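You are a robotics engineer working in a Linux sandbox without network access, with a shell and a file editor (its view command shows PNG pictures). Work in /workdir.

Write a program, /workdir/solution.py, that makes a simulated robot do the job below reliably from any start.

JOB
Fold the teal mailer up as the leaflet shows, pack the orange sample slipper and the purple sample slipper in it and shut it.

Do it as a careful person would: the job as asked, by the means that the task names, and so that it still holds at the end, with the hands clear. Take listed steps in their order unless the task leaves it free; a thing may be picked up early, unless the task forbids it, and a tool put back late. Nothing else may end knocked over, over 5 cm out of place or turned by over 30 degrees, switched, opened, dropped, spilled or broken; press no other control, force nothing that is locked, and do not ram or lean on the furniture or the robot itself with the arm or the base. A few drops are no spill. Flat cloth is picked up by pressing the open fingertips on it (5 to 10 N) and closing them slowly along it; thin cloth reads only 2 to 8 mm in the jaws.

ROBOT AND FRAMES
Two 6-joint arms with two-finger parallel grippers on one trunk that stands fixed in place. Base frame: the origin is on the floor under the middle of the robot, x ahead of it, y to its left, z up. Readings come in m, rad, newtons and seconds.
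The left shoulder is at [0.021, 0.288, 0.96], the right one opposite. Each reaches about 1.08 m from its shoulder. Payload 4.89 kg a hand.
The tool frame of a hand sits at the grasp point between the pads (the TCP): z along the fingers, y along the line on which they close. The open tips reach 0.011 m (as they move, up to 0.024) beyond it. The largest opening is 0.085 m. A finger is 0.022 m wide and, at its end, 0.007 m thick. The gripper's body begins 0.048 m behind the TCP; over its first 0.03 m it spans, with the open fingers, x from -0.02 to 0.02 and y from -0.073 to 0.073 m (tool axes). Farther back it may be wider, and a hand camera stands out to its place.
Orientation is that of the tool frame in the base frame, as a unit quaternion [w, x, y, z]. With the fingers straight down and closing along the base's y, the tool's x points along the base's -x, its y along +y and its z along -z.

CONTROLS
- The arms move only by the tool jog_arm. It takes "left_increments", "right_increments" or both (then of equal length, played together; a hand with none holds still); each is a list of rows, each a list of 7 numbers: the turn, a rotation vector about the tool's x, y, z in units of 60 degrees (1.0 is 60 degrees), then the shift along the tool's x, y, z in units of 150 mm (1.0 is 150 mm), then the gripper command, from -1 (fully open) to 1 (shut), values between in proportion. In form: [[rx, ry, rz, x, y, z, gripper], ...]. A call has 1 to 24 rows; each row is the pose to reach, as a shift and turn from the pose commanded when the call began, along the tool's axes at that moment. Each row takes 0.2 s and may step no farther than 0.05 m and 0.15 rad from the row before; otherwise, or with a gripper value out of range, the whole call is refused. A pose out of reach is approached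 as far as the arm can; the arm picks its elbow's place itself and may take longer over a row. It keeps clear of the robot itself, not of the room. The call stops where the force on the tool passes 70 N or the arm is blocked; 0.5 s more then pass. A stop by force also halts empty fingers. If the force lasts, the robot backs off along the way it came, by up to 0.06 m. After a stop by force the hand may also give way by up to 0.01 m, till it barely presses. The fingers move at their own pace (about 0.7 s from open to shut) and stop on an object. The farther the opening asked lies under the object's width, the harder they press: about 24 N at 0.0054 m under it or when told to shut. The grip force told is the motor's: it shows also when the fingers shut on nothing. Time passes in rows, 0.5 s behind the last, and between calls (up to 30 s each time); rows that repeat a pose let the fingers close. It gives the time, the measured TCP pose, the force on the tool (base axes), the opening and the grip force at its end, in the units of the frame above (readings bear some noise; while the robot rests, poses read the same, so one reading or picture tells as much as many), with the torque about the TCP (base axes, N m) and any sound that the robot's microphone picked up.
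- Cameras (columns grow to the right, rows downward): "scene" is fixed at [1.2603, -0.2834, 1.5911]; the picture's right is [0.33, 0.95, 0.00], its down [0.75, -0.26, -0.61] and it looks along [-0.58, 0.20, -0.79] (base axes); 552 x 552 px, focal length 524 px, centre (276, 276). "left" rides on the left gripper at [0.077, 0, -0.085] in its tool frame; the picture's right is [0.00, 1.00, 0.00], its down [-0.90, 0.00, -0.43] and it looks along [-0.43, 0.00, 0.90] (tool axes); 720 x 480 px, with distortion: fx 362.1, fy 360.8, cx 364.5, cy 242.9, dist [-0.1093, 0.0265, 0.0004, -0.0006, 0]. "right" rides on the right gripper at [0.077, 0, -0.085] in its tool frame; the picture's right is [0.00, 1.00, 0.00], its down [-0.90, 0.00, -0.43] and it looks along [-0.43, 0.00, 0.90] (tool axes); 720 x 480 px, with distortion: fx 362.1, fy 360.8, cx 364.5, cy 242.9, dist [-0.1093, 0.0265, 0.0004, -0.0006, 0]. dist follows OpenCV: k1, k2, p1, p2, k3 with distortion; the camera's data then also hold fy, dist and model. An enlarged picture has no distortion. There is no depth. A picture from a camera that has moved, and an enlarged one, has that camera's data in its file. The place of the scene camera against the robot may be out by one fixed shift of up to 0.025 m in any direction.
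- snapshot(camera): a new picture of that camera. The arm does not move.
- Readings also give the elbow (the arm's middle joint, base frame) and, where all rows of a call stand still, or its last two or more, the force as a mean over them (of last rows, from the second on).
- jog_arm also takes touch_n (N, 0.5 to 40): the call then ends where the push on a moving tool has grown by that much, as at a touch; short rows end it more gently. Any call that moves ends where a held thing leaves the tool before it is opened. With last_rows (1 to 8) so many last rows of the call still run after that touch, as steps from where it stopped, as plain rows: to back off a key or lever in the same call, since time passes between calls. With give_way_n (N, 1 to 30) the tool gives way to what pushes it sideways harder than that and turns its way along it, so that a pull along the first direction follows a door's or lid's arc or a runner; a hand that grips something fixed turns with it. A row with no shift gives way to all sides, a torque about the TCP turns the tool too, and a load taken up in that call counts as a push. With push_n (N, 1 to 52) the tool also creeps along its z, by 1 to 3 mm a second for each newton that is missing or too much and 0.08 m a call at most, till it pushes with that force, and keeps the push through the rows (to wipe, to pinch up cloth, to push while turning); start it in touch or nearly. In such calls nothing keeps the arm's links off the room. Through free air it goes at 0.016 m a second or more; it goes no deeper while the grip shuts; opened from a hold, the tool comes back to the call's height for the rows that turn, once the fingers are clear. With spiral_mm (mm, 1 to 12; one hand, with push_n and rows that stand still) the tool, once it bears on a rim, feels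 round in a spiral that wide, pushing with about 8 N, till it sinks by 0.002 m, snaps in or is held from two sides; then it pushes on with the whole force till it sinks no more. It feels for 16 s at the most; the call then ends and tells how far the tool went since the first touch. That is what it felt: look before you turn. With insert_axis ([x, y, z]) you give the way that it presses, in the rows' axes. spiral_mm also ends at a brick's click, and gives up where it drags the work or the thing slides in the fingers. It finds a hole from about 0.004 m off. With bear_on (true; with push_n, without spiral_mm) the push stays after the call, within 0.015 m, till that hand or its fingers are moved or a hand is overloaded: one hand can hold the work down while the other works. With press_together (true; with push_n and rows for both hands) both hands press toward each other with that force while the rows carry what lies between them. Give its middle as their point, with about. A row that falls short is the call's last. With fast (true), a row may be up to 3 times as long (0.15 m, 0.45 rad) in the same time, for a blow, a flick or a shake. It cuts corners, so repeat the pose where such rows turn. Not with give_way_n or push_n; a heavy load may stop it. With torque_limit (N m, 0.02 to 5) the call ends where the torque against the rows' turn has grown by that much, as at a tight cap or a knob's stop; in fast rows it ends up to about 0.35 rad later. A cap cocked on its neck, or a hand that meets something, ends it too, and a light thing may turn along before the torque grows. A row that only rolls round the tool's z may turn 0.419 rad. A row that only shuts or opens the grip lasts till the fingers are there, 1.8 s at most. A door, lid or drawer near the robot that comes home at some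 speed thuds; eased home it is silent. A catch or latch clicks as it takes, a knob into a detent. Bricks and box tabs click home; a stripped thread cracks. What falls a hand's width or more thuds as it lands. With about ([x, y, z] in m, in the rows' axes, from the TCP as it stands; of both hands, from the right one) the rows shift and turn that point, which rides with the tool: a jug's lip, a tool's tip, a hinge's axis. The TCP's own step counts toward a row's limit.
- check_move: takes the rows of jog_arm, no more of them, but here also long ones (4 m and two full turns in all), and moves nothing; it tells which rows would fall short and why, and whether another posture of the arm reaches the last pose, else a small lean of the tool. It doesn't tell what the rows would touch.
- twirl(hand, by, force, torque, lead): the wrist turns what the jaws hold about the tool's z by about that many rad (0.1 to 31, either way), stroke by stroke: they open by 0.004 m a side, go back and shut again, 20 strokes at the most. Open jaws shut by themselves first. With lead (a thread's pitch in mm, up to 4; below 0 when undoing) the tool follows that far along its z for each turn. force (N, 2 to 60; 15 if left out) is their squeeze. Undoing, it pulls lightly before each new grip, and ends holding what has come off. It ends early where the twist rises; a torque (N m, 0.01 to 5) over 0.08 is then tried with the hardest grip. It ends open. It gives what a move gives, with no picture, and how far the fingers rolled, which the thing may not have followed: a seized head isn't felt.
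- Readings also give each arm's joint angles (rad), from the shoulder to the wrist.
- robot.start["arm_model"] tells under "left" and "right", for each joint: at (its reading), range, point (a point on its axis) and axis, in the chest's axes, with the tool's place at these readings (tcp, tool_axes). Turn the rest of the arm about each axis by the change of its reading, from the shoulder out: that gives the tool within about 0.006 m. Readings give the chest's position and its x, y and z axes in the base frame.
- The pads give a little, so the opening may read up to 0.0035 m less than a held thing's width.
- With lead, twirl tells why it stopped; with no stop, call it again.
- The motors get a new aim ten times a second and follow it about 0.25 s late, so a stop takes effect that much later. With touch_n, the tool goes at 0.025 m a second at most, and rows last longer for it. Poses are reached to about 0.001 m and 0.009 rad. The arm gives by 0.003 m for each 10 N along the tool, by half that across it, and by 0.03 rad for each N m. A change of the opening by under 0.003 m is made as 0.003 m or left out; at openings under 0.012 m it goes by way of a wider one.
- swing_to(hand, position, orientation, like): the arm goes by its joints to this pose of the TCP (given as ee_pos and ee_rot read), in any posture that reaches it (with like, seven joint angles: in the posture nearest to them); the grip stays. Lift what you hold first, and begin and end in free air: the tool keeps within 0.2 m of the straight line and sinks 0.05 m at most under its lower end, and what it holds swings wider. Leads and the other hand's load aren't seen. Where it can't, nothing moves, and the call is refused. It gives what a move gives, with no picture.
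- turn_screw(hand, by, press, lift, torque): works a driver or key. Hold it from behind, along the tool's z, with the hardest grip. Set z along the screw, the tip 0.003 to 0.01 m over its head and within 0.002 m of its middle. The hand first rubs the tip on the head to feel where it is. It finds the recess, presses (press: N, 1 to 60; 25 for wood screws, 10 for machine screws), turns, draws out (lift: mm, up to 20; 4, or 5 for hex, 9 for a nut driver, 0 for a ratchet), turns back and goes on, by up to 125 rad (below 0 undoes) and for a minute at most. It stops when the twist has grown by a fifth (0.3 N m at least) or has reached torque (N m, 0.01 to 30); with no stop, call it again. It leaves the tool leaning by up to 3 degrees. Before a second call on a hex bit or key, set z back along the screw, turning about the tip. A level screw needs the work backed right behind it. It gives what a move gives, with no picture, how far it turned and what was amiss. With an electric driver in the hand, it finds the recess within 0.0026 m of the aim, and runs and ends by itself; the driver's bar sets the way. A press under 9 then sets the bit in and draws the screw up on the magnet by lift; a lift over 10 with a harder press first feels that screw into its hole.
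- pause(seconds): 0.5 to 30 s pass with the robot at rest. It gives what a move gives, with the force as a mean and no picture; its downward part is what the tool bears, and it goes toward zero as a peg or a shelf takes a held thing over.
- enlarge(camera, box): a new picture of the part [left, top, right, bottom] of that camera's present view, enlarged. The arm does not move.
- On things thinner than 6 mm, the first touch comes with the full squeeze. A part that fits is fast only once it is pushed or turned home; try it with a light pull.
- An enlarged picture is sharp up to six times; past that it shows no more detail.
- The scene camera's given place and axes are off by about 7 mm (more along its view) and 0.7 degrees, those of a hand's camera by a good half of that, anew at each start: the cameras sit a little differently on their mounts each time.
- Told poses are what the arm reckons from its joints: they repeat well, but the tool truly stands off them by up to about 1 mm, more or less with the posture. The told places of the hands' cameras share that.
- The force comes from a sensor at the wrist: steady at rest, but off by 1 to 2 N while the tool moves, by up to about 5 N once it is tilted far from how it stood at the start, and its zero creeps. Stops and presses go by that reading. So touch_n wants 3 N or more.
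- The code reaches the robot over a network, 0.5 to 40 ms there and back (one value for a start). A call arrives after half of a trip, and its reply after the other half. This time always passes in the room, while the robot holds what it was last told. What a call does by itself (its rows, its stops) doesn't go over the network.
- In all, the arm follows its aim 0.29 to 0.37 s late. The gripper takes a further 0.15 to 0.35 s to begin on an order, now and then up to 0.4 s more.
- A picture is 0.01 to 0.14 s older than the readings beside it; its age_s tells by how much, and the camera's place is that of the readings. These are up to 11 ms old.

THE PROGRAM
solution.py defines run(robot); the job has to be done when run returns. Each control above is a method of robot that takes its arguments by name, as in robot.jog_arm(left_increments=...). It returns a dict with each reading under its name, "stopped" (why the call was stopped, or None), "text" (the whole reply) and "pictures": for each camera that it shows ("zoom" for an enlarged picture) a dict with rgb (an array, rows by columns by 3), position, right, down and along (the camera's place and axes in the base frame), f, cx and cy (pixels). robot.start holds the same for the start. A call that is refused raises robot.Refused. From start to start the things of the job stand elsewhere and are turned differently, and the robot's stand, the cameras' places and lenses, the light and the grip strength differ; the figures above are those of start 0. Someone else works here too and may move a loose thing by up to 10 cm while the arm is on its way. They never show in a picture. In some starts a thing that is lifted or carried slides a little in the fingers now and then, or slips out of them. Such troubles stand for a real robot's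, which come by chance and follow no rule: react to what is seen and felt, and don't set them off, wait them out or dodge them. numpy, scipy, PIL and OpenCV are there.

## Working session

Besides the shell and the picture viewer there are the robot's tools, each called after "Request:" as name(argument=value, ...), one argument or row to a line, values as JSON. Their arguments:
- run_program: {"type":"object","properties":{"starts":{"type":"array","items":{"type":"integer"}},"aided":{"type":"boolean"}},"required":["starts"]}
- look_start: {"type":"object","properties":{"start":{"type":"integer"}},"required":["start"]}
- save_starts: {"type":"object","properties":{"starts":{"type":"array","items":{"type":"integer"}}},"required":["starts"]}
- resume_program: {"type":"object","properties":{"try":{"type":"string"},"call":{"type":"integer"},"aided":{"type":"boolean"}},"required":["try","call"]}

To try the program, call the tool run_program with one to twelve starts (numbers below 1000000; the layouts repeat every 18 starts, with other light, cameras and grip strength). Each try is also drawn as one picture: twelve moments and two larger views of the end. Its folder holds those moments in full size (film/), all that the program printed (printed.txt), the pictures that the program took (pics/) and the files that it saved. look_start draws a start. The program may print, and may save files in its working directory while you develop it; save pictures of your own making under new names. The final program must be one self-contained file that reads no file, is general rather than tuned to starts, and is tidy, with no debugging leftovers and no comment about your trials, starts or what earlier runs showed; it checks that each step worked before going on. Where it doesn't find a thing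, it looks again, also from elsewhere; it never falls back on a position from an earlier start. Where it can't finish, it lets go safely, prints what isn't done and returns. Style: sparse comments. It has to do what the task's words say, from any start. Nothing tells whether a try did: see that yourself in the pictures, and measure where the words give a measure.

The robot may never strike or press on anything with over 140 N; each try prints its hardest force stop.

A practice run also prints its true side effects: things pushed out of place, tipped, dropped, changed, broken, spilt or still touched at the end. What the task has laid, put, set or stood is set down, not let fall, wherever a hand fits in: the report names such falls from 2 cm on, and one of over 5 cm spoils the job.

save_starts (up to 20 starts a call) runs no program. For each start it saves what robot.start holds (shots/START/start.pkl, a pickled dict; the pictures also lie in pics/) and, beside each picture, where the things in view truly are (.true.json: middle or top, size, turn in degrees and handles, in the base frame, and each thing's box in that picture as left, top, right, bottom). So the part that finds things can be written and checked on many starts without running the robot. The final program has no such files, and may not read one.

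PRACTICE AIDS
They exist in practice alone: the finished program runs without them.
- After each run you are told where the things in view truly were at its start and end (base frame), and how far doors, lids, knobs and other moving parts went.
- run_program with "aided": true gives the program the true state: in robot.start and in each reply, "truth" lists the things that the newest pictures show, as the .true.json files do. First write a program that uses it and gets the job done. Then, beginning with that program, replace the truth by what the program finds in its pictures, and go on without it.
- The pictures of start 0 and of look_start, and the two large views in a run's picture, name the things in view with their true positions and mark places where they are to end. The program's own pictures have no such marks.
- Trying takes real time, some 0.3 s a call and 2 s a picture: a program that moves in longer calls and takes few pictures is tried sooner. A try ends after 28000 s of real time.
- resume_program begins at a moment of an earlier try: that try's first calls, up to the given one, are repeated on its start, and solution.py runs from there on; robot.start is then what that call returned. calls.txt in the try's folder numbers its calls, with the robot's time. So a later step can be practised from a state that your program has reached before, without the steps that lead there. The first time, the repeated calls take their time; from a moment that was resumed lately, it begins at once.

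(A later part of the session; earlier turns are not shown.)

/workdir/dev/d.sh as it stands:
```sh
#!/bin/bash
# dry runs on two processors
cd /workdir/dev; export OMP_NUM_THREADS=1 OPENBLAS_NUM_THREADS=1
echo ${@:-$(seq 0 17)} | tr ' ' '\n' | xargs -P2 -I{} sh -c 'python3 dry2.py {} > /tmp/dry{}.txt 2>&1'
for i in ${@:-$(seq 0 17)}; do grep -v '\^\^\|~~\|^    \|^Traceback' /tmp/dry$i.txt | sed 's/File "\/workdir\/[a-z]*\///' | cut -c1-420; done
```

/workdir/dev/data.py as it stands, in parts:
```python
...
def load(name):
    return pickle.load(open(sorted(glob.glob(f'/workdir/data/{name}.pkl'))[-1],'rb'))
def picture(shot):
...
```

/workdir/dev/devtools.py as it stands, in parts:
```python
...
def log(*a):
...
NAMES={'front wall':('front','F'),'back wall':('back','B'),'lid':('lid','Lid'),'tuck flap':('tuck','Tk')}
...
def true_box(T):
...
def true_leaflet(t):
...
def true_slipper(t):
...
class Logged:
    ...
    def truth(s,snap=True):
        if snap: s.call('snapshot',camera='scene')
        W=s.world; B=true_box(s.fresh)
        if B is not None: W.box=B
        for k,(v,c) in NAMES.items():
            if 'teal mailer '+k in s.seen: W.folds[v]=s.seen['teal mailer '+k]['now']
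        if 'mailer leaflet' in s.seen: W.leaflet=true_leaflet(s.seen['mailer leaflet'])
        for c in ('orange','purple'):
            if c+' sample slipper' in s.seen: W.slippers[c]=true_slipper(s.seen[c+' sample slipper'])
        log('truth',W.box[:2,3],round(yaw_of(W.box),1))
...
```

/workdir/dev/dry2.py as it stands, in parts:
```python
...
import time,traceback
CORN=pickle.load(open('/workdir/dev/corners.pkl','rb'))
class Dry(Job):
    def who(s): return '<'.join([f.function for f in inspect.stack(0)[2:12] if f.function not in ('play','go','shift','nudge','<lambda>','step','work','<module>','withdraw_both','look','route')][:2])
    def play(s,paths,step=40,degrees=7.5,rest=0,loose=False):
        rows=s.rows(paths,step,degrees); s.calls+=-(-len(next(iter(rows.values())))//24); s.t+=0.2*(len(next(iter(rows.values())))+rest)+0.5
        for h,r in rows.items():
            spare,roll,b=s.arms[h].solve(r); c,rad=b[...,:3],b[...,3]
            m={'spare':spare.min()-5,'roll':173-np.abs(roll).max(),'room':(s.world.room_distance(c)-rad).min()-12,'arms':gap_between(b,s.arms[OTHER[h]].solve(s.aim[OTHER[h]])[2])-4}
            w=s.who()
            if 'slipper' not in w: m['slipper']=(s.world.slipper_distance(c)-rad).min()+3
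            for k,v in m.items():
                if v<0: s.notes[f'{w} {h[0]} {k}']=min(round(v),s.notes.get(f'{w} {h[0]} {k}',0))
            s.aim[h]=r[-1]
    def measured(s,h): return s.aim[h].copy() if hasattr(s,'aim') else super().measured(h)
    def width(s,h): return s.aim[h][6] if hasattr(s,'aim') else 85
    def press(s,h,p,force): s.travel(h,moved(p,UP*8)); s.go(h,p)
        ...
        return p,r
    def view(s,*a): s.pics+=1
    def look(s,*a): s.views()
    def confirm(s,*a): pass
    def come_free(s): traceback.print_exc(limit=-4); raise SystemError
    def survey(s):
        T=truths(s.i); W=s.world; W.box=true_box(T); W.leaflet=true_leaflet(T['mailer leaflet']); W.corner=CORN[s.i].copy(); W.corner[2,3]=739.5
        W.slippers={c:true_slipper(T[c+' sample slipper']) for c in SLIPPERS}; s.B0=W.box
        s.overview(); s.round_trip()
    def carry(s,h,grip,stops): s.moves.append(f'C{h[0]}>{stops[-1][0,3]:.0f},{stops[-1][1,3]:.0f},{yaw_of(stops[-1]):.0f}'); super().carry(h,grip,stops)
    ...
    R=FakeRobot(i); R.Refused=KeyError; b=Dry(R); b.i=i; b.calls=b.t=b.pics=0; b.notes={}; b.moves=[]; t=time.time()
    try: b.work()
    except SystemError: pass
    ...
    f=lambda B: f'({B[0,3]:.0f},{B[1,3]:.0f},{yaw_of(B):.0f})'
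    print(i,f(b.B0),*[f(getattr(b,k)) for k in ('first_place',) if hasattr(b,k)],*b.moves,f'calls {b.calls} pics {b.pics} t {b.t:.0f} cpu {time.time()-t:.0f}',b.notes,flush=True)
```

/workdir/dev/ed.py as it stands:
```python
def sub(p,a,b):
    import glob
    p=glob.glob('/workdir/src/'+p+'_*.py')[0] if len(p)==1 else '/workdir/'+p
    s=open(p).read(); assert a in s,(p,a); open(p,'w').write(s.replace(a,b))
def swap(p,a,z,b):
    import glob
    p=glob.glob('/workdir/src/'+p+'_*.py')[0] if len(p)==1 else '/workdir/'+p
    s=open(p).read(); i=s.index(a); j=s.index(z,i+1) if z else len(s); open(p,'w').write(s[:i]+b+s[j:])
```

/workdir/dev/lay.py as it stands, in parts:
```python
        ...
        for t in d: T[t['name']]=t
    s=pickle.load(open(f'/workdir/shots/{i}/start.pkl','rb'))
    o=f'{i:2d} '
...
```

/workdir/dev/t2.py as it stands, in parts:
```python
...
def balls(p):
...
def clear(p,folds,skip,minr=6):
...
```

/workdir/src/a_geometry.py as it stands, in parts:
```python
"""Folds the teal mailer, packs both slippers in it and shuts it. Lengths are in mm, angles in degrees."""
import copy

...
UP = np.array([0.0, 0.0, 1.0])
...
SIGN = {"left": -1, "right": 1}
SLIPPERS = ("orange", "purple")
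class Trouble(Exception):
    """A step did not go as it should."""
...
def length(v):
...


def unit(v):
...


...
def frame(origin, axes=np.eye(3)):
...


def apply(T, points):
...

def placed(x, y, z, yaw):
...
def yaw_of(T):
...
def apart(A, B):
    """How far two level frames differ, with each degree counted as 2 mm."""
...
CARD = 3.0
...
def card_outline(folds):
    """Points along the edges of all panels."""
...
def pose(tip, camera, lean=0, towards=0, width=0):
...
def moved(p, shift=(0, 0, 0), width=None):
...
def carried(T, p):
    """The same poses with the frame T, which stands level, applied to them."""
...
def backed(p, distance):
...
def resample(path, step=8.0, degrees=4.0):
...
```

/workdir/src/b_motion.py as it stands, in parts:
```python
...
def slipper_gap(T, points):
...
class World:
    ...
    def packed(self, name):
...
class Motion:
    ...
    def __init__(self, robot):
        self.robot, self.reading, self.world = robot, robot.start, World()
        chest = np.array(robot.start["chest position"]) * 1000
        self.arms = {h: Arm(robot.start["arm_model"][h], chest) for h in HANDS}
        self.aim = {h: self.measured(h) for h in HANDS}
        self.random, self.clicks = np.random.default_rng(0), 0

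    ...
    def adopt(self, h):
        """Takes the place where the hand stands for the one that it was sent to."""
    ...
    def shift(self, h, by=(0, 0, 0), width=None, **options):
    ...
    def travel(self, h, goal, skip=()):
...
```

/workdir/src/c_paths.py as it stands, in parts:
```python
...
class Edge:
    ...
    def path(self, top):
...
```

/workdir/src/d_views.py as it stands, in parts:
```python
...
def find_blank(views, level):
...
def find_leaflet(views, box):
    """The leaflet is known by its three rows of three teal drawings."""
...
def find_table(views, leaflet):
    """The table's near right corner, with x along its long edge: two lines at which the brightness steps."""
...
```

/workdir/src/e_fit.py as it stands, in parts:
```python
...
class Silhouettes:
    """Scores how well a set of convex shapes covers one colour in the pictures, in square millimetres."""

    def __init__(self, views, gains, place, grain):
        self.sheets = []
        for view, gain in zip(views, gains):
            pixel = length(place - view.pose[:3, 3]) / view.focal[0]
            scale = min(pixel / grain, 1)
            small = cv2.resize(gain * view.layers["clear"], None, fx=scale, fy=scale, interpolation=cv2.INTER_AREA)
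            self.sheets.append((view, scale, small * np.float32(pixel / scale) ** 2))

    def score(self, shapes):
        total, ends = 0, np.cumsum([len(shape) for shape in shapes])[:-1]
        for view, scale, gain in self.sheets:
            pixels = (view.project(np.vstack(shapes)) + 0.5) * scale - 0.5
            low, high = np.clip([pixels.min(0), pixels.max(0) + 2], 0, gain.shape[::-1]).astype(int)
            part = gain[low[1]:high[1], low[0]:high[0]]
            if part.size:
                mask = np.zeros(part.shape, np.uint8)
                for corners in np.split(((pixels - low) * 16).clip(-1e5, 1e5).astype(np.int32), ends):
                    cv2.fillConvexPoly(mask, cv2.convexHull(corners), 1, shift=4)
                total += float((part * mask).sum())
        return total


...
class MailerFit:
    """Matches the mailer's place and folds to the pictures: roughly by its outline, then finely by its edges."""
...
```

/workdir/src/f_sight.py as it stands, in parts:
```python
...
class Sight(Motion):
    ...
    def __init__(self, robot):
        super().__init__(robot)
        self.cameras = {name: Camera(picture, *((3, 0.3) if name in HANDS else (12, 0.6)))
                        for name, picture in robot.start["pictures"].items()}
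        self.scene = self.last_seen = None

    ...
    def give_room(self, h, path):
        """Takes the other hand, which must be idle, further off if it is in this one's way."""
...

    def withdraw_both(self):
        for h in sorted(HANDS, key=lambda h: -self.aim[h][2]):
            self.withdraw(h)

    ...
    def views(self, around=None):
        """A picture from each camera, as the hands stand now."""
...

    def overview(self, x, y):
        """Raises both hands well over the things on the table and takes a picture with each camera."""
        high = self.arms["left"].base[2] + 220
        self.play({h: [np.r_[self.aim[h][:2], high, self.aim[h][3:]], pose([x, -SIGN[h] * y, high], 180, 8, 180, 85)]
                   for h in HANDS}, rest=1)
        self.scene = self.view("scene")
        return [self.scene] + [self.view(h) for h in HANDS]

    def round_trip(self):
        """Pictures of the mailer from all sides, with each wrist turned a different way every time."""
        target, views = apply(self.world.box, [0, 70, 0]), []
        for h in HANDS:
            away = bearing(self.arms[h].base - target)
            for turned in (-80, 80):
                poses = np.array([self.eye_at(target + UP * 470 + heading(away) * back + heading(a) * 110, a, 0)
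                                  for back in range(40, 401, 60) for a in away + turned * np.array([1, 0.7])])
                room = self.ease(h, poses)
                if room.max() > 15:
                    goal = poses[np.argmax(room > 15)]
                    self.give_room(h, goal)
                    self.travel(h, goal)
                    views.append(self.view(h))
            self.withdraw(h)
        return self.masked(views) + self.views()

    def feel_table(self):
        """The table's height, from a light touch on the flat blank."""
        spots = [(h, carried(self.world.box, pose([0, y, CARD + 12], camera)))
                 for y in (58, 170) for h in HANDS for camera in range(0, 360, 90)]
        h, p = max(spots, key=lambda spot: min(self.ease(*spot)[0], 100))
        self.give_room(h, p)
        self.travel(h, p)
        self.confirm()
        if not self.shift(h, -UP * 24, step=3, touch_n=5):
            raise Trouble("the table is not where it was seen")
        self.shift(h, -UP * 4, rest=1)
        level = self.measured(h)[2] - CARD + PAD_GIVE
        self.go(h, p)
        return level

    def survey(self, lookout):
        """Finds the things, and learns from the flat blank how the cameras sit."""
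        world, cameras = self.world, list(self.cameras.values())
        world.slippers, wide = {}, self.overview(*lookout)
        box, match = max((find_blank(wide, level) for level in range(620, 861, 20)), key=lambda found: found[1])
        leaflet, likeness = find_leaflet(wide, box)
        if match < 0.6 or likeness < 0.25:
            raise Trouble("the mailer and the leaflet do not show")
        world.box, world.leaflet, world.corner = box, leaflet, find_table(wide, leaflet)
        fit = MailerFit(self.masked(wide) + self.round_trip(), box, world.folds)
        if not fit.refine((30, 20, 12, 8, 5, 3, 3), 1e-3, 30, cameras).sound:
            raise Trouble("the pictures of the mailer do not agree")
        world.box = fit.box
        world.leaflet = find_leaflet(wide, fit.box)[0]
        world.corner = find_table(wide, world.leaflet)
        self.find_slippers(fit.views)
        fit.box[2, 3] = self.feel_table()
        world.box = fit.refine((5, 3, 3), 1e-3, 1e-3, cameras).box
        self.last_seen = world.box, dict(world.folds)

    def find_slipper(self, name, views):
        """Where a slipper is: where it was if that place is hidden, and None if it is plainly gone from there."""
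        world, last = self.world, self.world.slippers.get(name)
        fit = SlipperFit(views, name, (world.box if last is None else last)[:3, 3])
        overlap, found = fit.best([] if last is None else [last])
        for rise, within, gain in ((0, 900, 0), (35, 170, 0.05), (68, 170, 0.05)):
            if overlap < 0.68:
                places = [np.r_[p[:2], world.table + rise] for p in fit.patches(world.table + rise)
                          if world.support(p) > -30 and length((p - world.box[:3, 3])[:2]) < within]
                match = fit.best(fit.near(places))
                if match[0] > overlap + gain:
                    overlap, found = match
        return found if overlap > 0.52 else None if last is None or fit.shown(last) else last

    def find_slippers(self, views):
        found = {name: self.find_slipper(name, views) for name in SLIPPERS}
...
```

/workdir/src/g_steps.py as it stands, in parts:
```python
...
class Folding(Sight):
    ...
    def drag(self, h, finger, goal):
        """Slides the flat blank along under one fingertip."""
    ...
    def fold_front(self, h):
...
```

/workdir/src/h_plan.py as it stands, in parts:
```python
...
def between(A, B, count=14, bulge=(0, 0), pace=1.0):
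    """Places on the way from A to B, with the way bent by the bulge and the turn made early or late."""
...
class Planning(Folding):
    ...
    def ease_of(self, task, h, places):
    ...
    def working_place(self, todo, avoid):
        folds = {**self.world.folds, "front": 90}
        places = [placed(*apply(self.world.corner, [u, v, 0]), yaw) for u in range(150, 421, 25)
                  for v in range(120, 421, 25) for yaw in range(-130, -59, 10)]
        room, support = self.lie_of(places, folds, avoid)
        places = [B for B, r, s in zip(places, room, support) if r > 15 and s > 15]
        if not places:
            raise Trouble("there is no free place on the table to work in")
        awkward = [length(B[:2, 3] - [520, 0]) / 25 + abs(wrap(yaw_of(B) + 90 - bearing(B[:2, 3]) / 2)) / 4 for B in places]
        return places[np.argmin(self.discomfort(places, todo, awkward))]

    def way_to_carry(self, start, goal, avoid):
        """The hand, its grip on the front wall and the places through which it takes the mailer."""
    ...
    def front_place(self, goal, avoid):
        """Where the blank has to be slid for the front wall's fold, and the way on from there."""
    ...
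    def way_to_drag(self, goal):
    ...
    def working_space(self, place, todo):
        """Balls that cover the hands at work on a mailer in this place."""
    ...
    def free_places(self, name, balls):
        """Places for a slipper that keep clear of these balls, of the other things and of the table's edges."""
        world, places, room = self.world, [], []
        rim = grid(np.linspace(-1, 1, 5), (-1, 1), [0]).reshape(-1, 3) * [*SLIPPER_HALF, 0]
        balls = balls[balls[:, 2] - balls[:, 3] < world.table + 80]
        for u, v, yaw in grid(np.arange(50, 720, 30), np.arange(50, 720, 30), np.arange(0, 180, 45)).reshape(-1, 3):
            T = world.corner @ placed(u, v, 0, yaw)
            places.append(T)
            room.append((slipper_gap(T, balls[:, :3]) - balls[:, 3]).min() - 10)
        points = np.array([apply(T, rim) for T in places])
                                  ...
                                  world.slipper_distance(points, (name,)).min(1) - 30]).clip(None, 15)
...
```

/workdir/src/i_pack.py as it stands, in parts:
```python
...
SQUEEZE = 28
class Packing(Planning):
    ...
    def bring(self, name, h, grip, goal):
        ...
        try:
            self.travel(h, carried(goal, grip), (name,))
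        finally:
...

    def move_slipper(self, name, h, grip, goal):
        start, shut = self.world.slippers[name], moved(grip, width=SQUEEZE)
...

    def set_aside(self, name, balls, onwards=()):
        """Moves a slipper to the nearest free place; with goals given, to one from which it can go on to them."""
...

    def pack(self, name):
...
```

```bash
cd /workdir/dev && cat > /tmp/e3.py <<'E'
from ed import *
swap('f','    def overview(','    def round_trip(','''    def overview(self, x, y):
        """Raises both hands well over the things on the table and takes a picture with each camera."""
        high = self.arms["left"].base[2] + 220
        goals = {h: pose([x, -SIGN[h] * y, high], 180, 8, 180, 85) for h in self.highest_first()}
        if self.world.corner is None:
            self.play({h: [np.r_[self.aim[h][:2], high, self.aim[h][3:]], goals[h]] for h in HANDS}, rest=1)
        else:
            for h, goal in goals.items():
                self.give_room(h, goal)
                self.travel(h, goal)
        self.scene = self.view("scene")
        return [self.scene] + [self.view(h) for h in HANDS]

''')
sub('f','''    def withdraw_both(self):
        for h in sorted(HANDS, key=lambda h: -self.aim[h][2]):
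''','''    def highest_first(self):
        return sorted(HANDS, key=lambda h: -self.aim[h][2])

    def withdraw_both(self):
        for h in self.highest_first():
''')
swap('f','    def feel_table(','    def find_slipper(','''    def survey(self, lookout):
        """Finds the things, and learns from the flat blank how the cameras sit."""
        world, wide = self.world, self.overview(*lookout)
        box, match = max((find_blank(wide, level) for level in range(620, 861, 20)), key=lambda found: found[1])
        leaflet, likeness = find_leaflet(wide, box)
        if match < 0.6 or likeness < 0.25:
            raise Trouble("the mailer and the leaflet do not show")
        world.box, world.leaflet, world.corner = box, leaflet, find_table(wide, leaflet)
        fit = MailerFit(self.masked(wide) + self.round_trip(), box, world.folds)
        if not fit.refine((30, 20, 12, 8, 5, 3, 3), 1e-3, 30, self.cameras.values()).sound:
            raise Trouble("the pictures of the mailer do not agree")
        world.box, world.leaflet = fit.box, find_leaflet(wide, fit.box)[0]
        world.corner = find_table(wide, world.leaflet)
        self.find_slippers(fit.views)
        self.calibration, self.last_seen = fit, (fit.box, fit.folds)

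    def feel_table(self):
        """Touches the flat blank lightly. The table's height, found that way, completes the calibration."""
        spots = [(h, carried(self.world.box, pose([0, y, CARD + 12], camera)))
                 for y in (58, 170) for h in HANDS for camera in range(0, 360, 90)]
        h, p = max(spots, key=lambda spot: min(self.ease(*spot)[0], 100))
        self.give_room(h, p)
        self.travel(h, p)
        self.confirm()
        if not self.shift(h, -UP * 24, step=3, touch_n=5):
            raise Trouble("the table is not where it was seen")
        self.shift(h, -UP * 4, rest=1)
        fit, self.calibration = self.calibration, None
        rise = frame(UP * (self.measured(h)[2] - CARD + PAD_GIVE - self.world.table))
        fit.box, self.world.box = rise @ fit.box, rise @ self.world.box
        self.last_seen = self.world.box, fit.folds
        self.go(h, p)
        fit.refine((5, 3, 3), 1e-3, 1e-3, self.cameras.values())

''')
sub('f','self.scene = self.last_seen = None','self.scene = self.calibration = self.last_seen = None')
swap('i','    def move_slipper(','    def set_aside(','''    def set_down(self, h, level):
        """Lowers the hand until the slipper bears on something. If that is a wall's top, it tries further in."""
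        for _ in range(4):
            self.shift(h, UP * (level - self.aim[h][2]), step=5, touch_n=4)
            inwards = (self.world.box[:3, 3] - self.aim[h][:3]) * [1, 1, 0]
            if self.aim[h][2] < level + 18 or length(inwards) > 150:
                return
            self.go(h, moved(self.aim[h], UP * 12), moved(self.aim[h], UP * 12 + unit(inwards) * 7), step=10)
        self.shift(h, UP * (level - self.aim[h][2]), step=5, touch_n=15)

    def move_slipper(self, name, h, grip, goal):
        start, shut = self.world.slippers[name], moved(grip, width=SQUEEZE)
        over = frame(UP * (85 if goal[2, 3] > self.world.table + 2 else 20)) @ goal
        self.give_room(h, resample([moved(carried(T, grip), UP * 70) for T in (start, goal)], 60, 30))
        self.take(name, h, grip)
        del self.world.slippers[name]
        try:
            self.go(h, carried(over, self.bring(name, h, shut, over)), step=15)
        finally:
            if self.width(h) > SQUEEZE + 1:
                self.set_down(h, goal[2, 3] + grip[2])
        self.world.slippers[name] = goal
        self.shift(h, width=min(self.width(h) + 24, 85), rest=3, loose=True)
        self.go(h, backed(self.aim[h], 45), step=20)

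''')
sub('i','self.travel(h, carried(goal, grip), (name,))','self.travel(h, carried(goal, grip))')
sub('h','''            T = world.corner @ placed(u, v, 0, yaw)
''','''            T = world.corner @ placed(u, v, world.table - world.corner[2, 3], yaw)
''')
sub('h','''placed(*apply(self.world.corner, [u, v, 0]), yaw)''','''placed(*apply(self.world.corner, [u, v, 0])[:2], self.world.table, yaw)''')
sub('h','''yaw) for u in range(150, 421, 25)
                  for v in''','''yaw)
                  for u in range(150, 421, 25) for v in''')
E
PYTHONPATH=. python3 /tmp/e3.py
cat > /workdir/src/j_job.py <<'E'
from i_pack import *


FOLDS = ([(task, (h,)) for task in ("ears", "side", "wing") for h in HANDS]
         + [(task, HANDS) for task in ("lift back", "back", "stand", "shut")])
FRONT_UP = {"front": 90, "left front ear": -45, "right front ear": -45}


def swept(places, folds):
    """Balls that cover the mailer's edges in these places."""
    points = np.vstack([apply(B, card_outline(folds)) for B in places])
    return np.c_[points, np.full(len(points), 10)]


class Job(Packing):
    """Takes the leaflet's steps one by one, and looks after each move whether it has done what it should."""

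    def __init__(self, robot):
        super().__init__(robot)
        self.todo, self.place, self.first_place, self.space = FOLDS, None, None, None

    def attempt(self, what, action):
        try:
            action()
            return True
        except (Trouble, self.robot.Refused) as trouble:
            print(f"{what}: {trouble}")
            self.come_free()
            return False

    def step(self, what, done, action, tries=5):
        for _ in range(tries):
            if done():
                return True
            self.attempt(what, action)
            if not any(self.attempt("looking", self.look) for _ in range(3)):
                return False
        return done()

    def come_free(self):
        """Loosens both hands from what they touch and draws them back a little."""
        for h in self.highest_first():
            if self.aim[h][2] < self.world.table + 280:
                with contextlib.suppress(Trouble, self.robot.Refused):
                    if self.width(h) > 1.5:
                        self.shift(h, width=min(self.width(h) + 16, 85), rest=3, loose=True)
                    self.go(h, backed(np.r_[self.measured(h)[:3] + UP * 4, self.aim[h][3:]], 25), step=10, loose=True)
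                    self.adopt(h)

    def far_slippers(self):
        return [name for name, T in self.world.slippers.items() if length(T[:2, 3]) > 780]

    def clear_away(self, balls, names=SLIPPERS, gap=-5):
        """Sets aside a slipper that lies among these balls, and tells whether there was one."""
        for name in names:
            room = slipper_gap(self.world.slippers[name], balls[:, :3]) - balls[:, 3]
            if room.min() < gap and not self.world.packed(name):
                self.set_aside(name, np.vstack([balls, self.space]))
                return True
        return False

    def lay_out(self):
        """Decides where the front wall is folded and where all the rest."""
        self.place = self.working_place(FOLDS, self.far_slippers())
        self.first_place, (_, _, stops) = self.front_place(self.place, self.far_slippers())
        self.space = np.vstack([swept(between(self.world.box, self.first_place, 6), {}), swept(stops, FRONT_UP),
                                self.working_space(self.first_place, [("front", ("right",))]),
                                self.working_space(self.place, FOLDS)])

    def begin(self):
        """Makes room, slides the blank within reach or folds its front wall, whichever is next."""
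        if self.place is None or apart(self.first_place, self.world.box) > 25:
            self.lay_out()
        if self.clear_away(self.space, sorted(set(SLIPPERS) - set(self.far_slippers())), 0):
            return
        if apart(self.first_place, self.world.box) > 25:
            self.drag(*self.way_to_drag(self.first_place), self.first_place)
        elif not self.clear_away(self.working_space(self.world.box, [("front", ("right",))])):
            self.fold_front("right")

    def take_to(self, place):
        h, grip, stops = self.way_to_carry(self.world.box, place, SLIPPERS)[1]
        if not self.clear_away(swept(stops, self.world.folds), gap=-12):
            self.carry(h, grip, stops)

    def fold(self, task, hands, action):
        """Makes one fold, or first moves the mailer or a slipper if it cannot be made as they lie."""
        self.todo = [entry for entry in self.todo if entry != (task, hands)]
        self.space = np.vstack([self.working_space(self.world.box, self.todo + [(task, hands)]),
                                swept([self.world.box], self.world.folds)])
        ease, h = max((min(self.ease_of(task, h, [self.world.box])[0], 25), h) for h in hands)
        place = self.working_place([(task, hands)] * 6 + self.todo, SLIPPERS) if ease < 0 else self.world.box
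        if apart(place, self.world.box) > 15:
            self.take_to(place)
        elif not self.clear_away(self.working_space(place, [(task, (h,))])):
            action(h)

    def pack_next(self):
        loose = [name for name in SLIPPERS if not self.world.packed(name)]
        self.pack(max(loose, key=lambda name: length(self.world.slippers[name][:2, 3])))

    def steps(self):
        world = self.world

        def folding(what, creases, angle, task, hands, action):
            return what, lambda: min(world.folds[name] for name in creases) > angle, lambda: self.fold(task, hands, action)

        yield "feeling for the table", lambda: self.calibration is None, self.feel_table
        yield "folding the front wall", lambda: world.folds["front"] > 84, self.begin, 11
        yield "turning the mailer", lambda: apart(self.place, world.box) < 25, lambda: self.take_to(self.place)
        yield folding("lifting the back wall", ["back"], 22, "lift back", HANDS, self.lift_back)
        yield folding("folding the back wall", ["back"], 85, "back", HANDS, self.fold_back)
        for h in HANDS:
            yield folding(f"folding the {h} ears", [h + " front ear", h + " back ear"], 78, "ears", (h,), self.fold_ears)
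        yield folding("standing the walls upright", ["front", "back"], 86, "stand", HANDS, self.stand_walls)
        for h in HANDS:
            yield folding(f"folding the {h} side", [h + " wall", h + " strip", h + " inner"], 80, "side", (h,), self.fold_side)
        yield "packing the slippers", lambda: all(map(world.packed, SLIPPERS)), self.pack_next, 12
        for h in HANDS:
            yield folding(f"folding the {h} wing", [h + " wing"], 83, "wing", (h,), self.fold_wing)
        yield folding("shutting the lid", ["lid"], 85, "shut", HANDS, self.shut_lid)

    def work(self):
        """Does the job and gives the steps that are left undone."""
        steps = list(self.steps())
        if any(self.attempt("finding the things", lambda: self.survey(lookout)) for lookout in LOOKOUTS):
            while steps and self.step(*steps[0]):
                steps.pop(0)
        return [what for what, *_ in steps]


def run(robot):
    undone = Job(robot).work()
    print("Not done: " + ", ".join(undone) if undone else "The mailer is folded, packed and shut.")
E
cd /workdir && sed -i 's/^import copy$/import contextlib\nimport copy/' src/a_geometry.py
cat > dev/aided.py <<'E'
import sys,os,pickle,copy,traceback,time; sys.path.insert(0,'/workdir/dev')
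from devtools import *
from j_job import *
import e_fit,f_sight
cv2.setNumThreads(1)
SH={v:c for k,(v,c) in NAMES.items()}
def state(W): return copy.deepcopy(W.__dict__)
class Recorded(Logged):
    """keeps pictures, readings and truth as a dataset; the truth is only logged"""
    def __init__(s,robot):
        super().__init__(robot); s.shots=[]; s.k=0; s.lastpos={}; s.note(robot.start)
        s.dir='/workdir/data/'+os.path.basename(os.getcwd()); os.makedirs(s.dir,exist_ok=True); pickle.dump(dict(robot.start),open(s.dir+'/start.pkl','wb'))
    def note(s,r):
        super().note(r)
        for n,t in s.fresh.items():
            if 'teal mailer ' not in n:
                c=np.r_[np.array(t.get('centre',t.get('top')))*1000,t.get('yaw') or 0]
                if n in s.lastpos and length((c-s.lastpos[n])[:3])>8: log('   MOVED',n,s.lastpos[n],'->',c,'tilt',t.get('tilt'))
                s.lastpos[n]=c
    def call(s,name,**k):
        r=super().call(name,**k)
        if name in('snapshot','enlarge'):
            p=dict(next(iter(r['pictures'].values()))); p['rgb']=cv2.imencode('.jpg',p['rgb'],[cv2.IMWRITE_JPEG_QUALITY,95,cv2.IMWRITE_JPEG_SAMPLING_FACTOR,cv2.IMWRITE_JPEG_SAMPLING_FACTOR_444])[1].tobytes()
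            s.shots.append({'n':s.n,'name':name,'camera':k['camera'],'picture':p,'reading':{a:b for a,b in s.reading.items() if a not in('pictures','text','truth','arm_model')},'truth':s.fresh})
        return r
    def true_now(s):
        T={}
        for shot in s.shots[-3:]: T.update(shot['truth'])
        return T
    def report(s,kind):
        T,W=s.true_now(),s.world; B=true_box(T); o=f'{kind}{s.k} ({W.box[0,3]:.0f},{W.box[1,3]:.0f},{W.box[2,3]:.1f},{yaw_of(W.box):.0f})'
        if B is not None: d=np.linalg.inv(B)@W.box; o+=f' err {d[:2,3]} {yaw_of(d):.1f}'
        if FITS: o+=f' sup {FITS[-1][0]:.2f}/{FITS[-1][1]}'+(f' x{len(FITS)}' if len(FITS)>1 else '')
        for k,(v,c) in NAMES.items():
            t=T.get('teal mailer '+k,s.seen.get('teal mailer '+k,{})).get('now',W.folds[v])
            if max(abs(W.folds[v]),abs(t))>2.5: o+=f' {c}:{W.folds[v]:.0f}'+(f'/{t:.0f}' if abs(t-W.folds[v])>2.5 else '')
        for c in SLIPPERS:
            t=T.get(c+' sample slipper')
            if c not in W.slippers: o+=f' NO {c}'
            elif t: d=np.linalg.inv(true_slipper(t))@W.slippers[c]; o+=f' {c[0]}{d[:3,3].round()}{yaw_of(d):.0f}' if apart(d,np.eye(4))>9 else ''
        log(o)
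    def mark(s,kind,before):
        pickle.dump({'kind':kind,'shots':s.shots,'before':before,'after':state(s.world),'seats':{k:c.seat for k,c in s.cameras.items()},'n':s.n,'aim':dict(s.aim),
            'job':{k:getattr(s,k) for k in ('todo','place','first_place','last_seen')}},open(f'{s.dir}/{s.k}.pkl','wb')); s.shots=[]; s.k+=1; FITS.clear()
FITS=[]
_refine=MailerFit.refine
def refine(self,*a,**k):
    _refine(self,*a,**k); FITS.append((self.support,self.seen.sum(),self.box)); return self
MailerFit.refine=refine
_track=f_sight.track_mailer
def track(*a):
    f=_track(*a); FITS.append((f.support,f.seen.sum(),f.box)); FITS.pop(0); return f
f_sight.track_mailer=track
class Watched(Recorded,Job):
    def survey(s,*a):
        try: super().survey(*a)
        finally:
            s.report('SURVEY')
            if 'mailer leaflet' in s.seen and s.world.leaflet is not None: log('leaflet err',round(apart(true_leaflet(s.seen['mailer leaflet']),s.world.leaflet)),'corner',s.world.corner[:2,3],round(yaw_of(s.world.corner)))
            s.mark('survey',None)
    def look(s):
        before=state(s.world)
        try: super().look()
        finally: s.report('LOOK'); s.mark('look',before)
    def confirm(s):
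        before=state(s.world)
        try: super().confirm()
        finally:
            B=true_box(s.true_now()); log(f'confirm{s.k} sup {FITS[-1][0]:.2f}/{FITS[-1][1]} apart {apart(FITS[-1][2],before["box"]):.1f}',*([] if B is None else [f'true {apart(B,before["box"]):.1f}'])); s.mark('confirm',before)
    def take(s,name,h,grip):
        before=state(s.world); log('take',name,h,grip)
        try: super().take(name,h,grip)
        finally: s.report('take'); s.mark('take',before)
    def bring(s,name,h,grip,goal):
        before=state(s.world); g=super().bring(name,h,grip,goal); t=s.true_now().get(name+' sample slipper')
        log(f'bring{s.k} planned',grip[[0,1,2,5]],'seen',g[[0,1,2,5]],*(['true',carried(np.linalg.inv(true_slipper(t)),s.aim[h])[[0,1,2,5]],t['tilt']] if t else [])); before['goal']=goal; s.mark('bring',before); return g
    def attempt(s,what,action):
        def logged():
            if what!='looking': log('STEP',what,'at call',s.n)
            try: action()
            except Exception as e: log('TROUBLE',what,repr(e),*[f.name for f in traceback.extract_tb(e.__traceback__)[2:]]); raise
        return super().attempt(what,logged)
def run(robot,cls=Watched):
    b=cls(robot)
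    try: u=b.work(); log('UNDONE' if u else 'DONE',u[:1],f'cpu {time.process_time():.0f}'); print(u[:1] or 'done')
    except Exception as e: log('FAILED',traceback.format_exc()); print('failed',repr(e))
E
cat > /tmp/e4.py <<'E'
from ed import *
sub('dev/dry2.py','rest=0,loose=False):','rest=0,loose=False,**o):')
sub('dev/dry2.py','''    def width(s,h): return s.aim[h][6] if hasattr(s,'aim') else 85''','''    def width(s,h): return {0:3,28:34}.get(s.aim[h][6],s.aim[h][6]) if hasattr(s,'aim') else 85''')
swap('dev/dry2.py','    def view(','    def confirm(','''    def view(s,*a): s.pics+=1
    def masked(s,v): return []
    def look(s,*a): s.withdraw_both(); s.views()
    def find_slipper(s,name,v): return s.world.slippers[name]
    def roll_side(s,h): super().roll_side(h); s.clicks=2
''')
sub('dev/dry2.py','def survey(s):','def survey(s,l):')
sub('dev/dry2.py','s.overview(); s.round_trip()','s.W=W.corner; W.corner=None; s.play,p=(lambda P,**k:s.aim.update({h:P[h][-1] for h in P})),s.play; s.overview(*l); W.corner=s.W; del s.play; s.round_trip()')
sub('dev/dry2.py','try: b.work()','try: print(*b.work()[:1],end="")')
E
PYTHONPATH=dev python3 /tmp/e4.py; time dev/d.sh
```

```text
0 (650,-100,-15) (650,-100,-15) ol(29,8)>321,97 Cr>471,-99,-100 pr(29,41)>501,-117 ol(29,8)>445,-82 calls 281 pics 73 t 577 cpu 11 {}
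1 (662,-501,-53) (512,-351,-53) or(29,8)>682,79 Cr>476,-206,-110 Cr>494,-189,-80 pr(29,22)>524,-172 ol(29,8)>468,-206 calls 300 pics 79 t 630 cpu 13 {}
2 (733,81,28) (733,81,28) ol(29,8)>290,42 Cl>513,3,-90 pl(29,31)>545,-9 ol(29,8)>484,-9 calls 281 pics 73 t 572 cpu 10 {}
3 (785,5,67) (695,-55,67) ol(29,22)>295,280 Cr>445,5,-90 pr(29,51)>477,17 ol(29,13)>416,17 calls 288 pics 76 t 599 cpu 11 {}
4 (698,18,-5) (698,18,-5) ol(29,8)>321,4 Cl>498,2,-90 pl(29,22)>530,-10 ol(29,8)>469,14 calls 281 pics 73 t 571 cpu 7 {}
5 (745,20,-24) (745,20,-24) ol(29,8)>384,26 Cl>524,27,-90 pl(29,41)>556,39 ol(29,8)>495,15 calls 281 pics 73 t 566 cpu 9 {}
6 (746,-161,-43) (716,-161,-43) ol(29,8)>628,317 Cr>524,12,-90 pr(48,40)>824,-198 pr(29,22)>556,24 ol(29,8)>495,0 calls 301 pics 85 t 608 cpu 12 {}
7 (805,7,46) (745,-53,46) ol(29,8)>329,65 Cr>519,-70,-100 pr(-15,20)>796,-122 pr(29,22)>549,-87 ol(29,8)>493,-53 calls 305 pics 85 t 629 cpu 12 {'take<move_slipper r spare': 0}
8 (709,-325,-44) (619,-295,-44) ol(29,8)>689,204 Cr>502,-53,-90 pr(29,22)>534,-65 ol(29,8)>473,-65 calls 292 pics 76 t 603 cpu 9 {}
9 (831,201,61) (651,81,61) ol(29,13)>340,395 Cl>508,53,-90 pl(29,41)>540,41 ol(29,13)>479,65 calls 287 pics 76 t 594 cpu 10 {}
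10 (674,-111,-89) (644,-111,-89) Cl>508,16,-90 pr(29,22)>540,28 ol(29,8)>479,28 calls 275 pics 67 t 561 cpu 7 {}
11 (716,-53,5) (716,-53,5) ol(29,8)>376,216 Cr>477,-46,-100 pl(29,22)>506,-63 ol(29,8)>450,-29 calls 282 pics 73 t 578 cpu 8 {}
12 (749,92,41) (719,62,41) ol(29,8)>379,337 Cl>517,13,-90 pl(29,31)>549,25 ol(29,8)>488,25 calls 292 pics 76 t 603 cpu 11 {}
13 (779,25,13) (779,25,13) ol(29,8)>355,4 Cr>500,10,-90 pl(29,31)>532,-2 ol(29,8)>471,22 calls 280 pics 73 t 570 cpu 9 {}
14 (732,121,14) (732,121,14) ol(-15,10)>333,343 Cl>493,89,-90 pl(29,22)>525,77 ol(29,13)>464,101 calls 283 pics 73 t 586 cpu 9 {}
15 (729,195,35) (699,165,35) ol(29,8)>362,386 Cl>486,104,-90 pl(-15,20)>853,323 pl(29,22)>518,116 ol(29,8)>457,92 calls 300 pics 85 t 620 cpu 12 {}
16 (693,-48,56) (693,-48,56) ol(29,8)>303,155 Cr>508,-75,-100 pl(29,22)>537,-92 ol(29,8)>477,-82 calls 283 pics 73 t 581 cpu 9 {}
17 (801,-6,41) (741,-6,41) ol(29,8)>387,298 Cr>477,-2,-90 pl(29,51)>777,-92 pr(29,22)>509,10 ol(29,8)>448,10 calls 302 pics 85 t 626 cpu 10 {}
real	1m39.157s
user	2m59.153s
sys	0m6.223s
```

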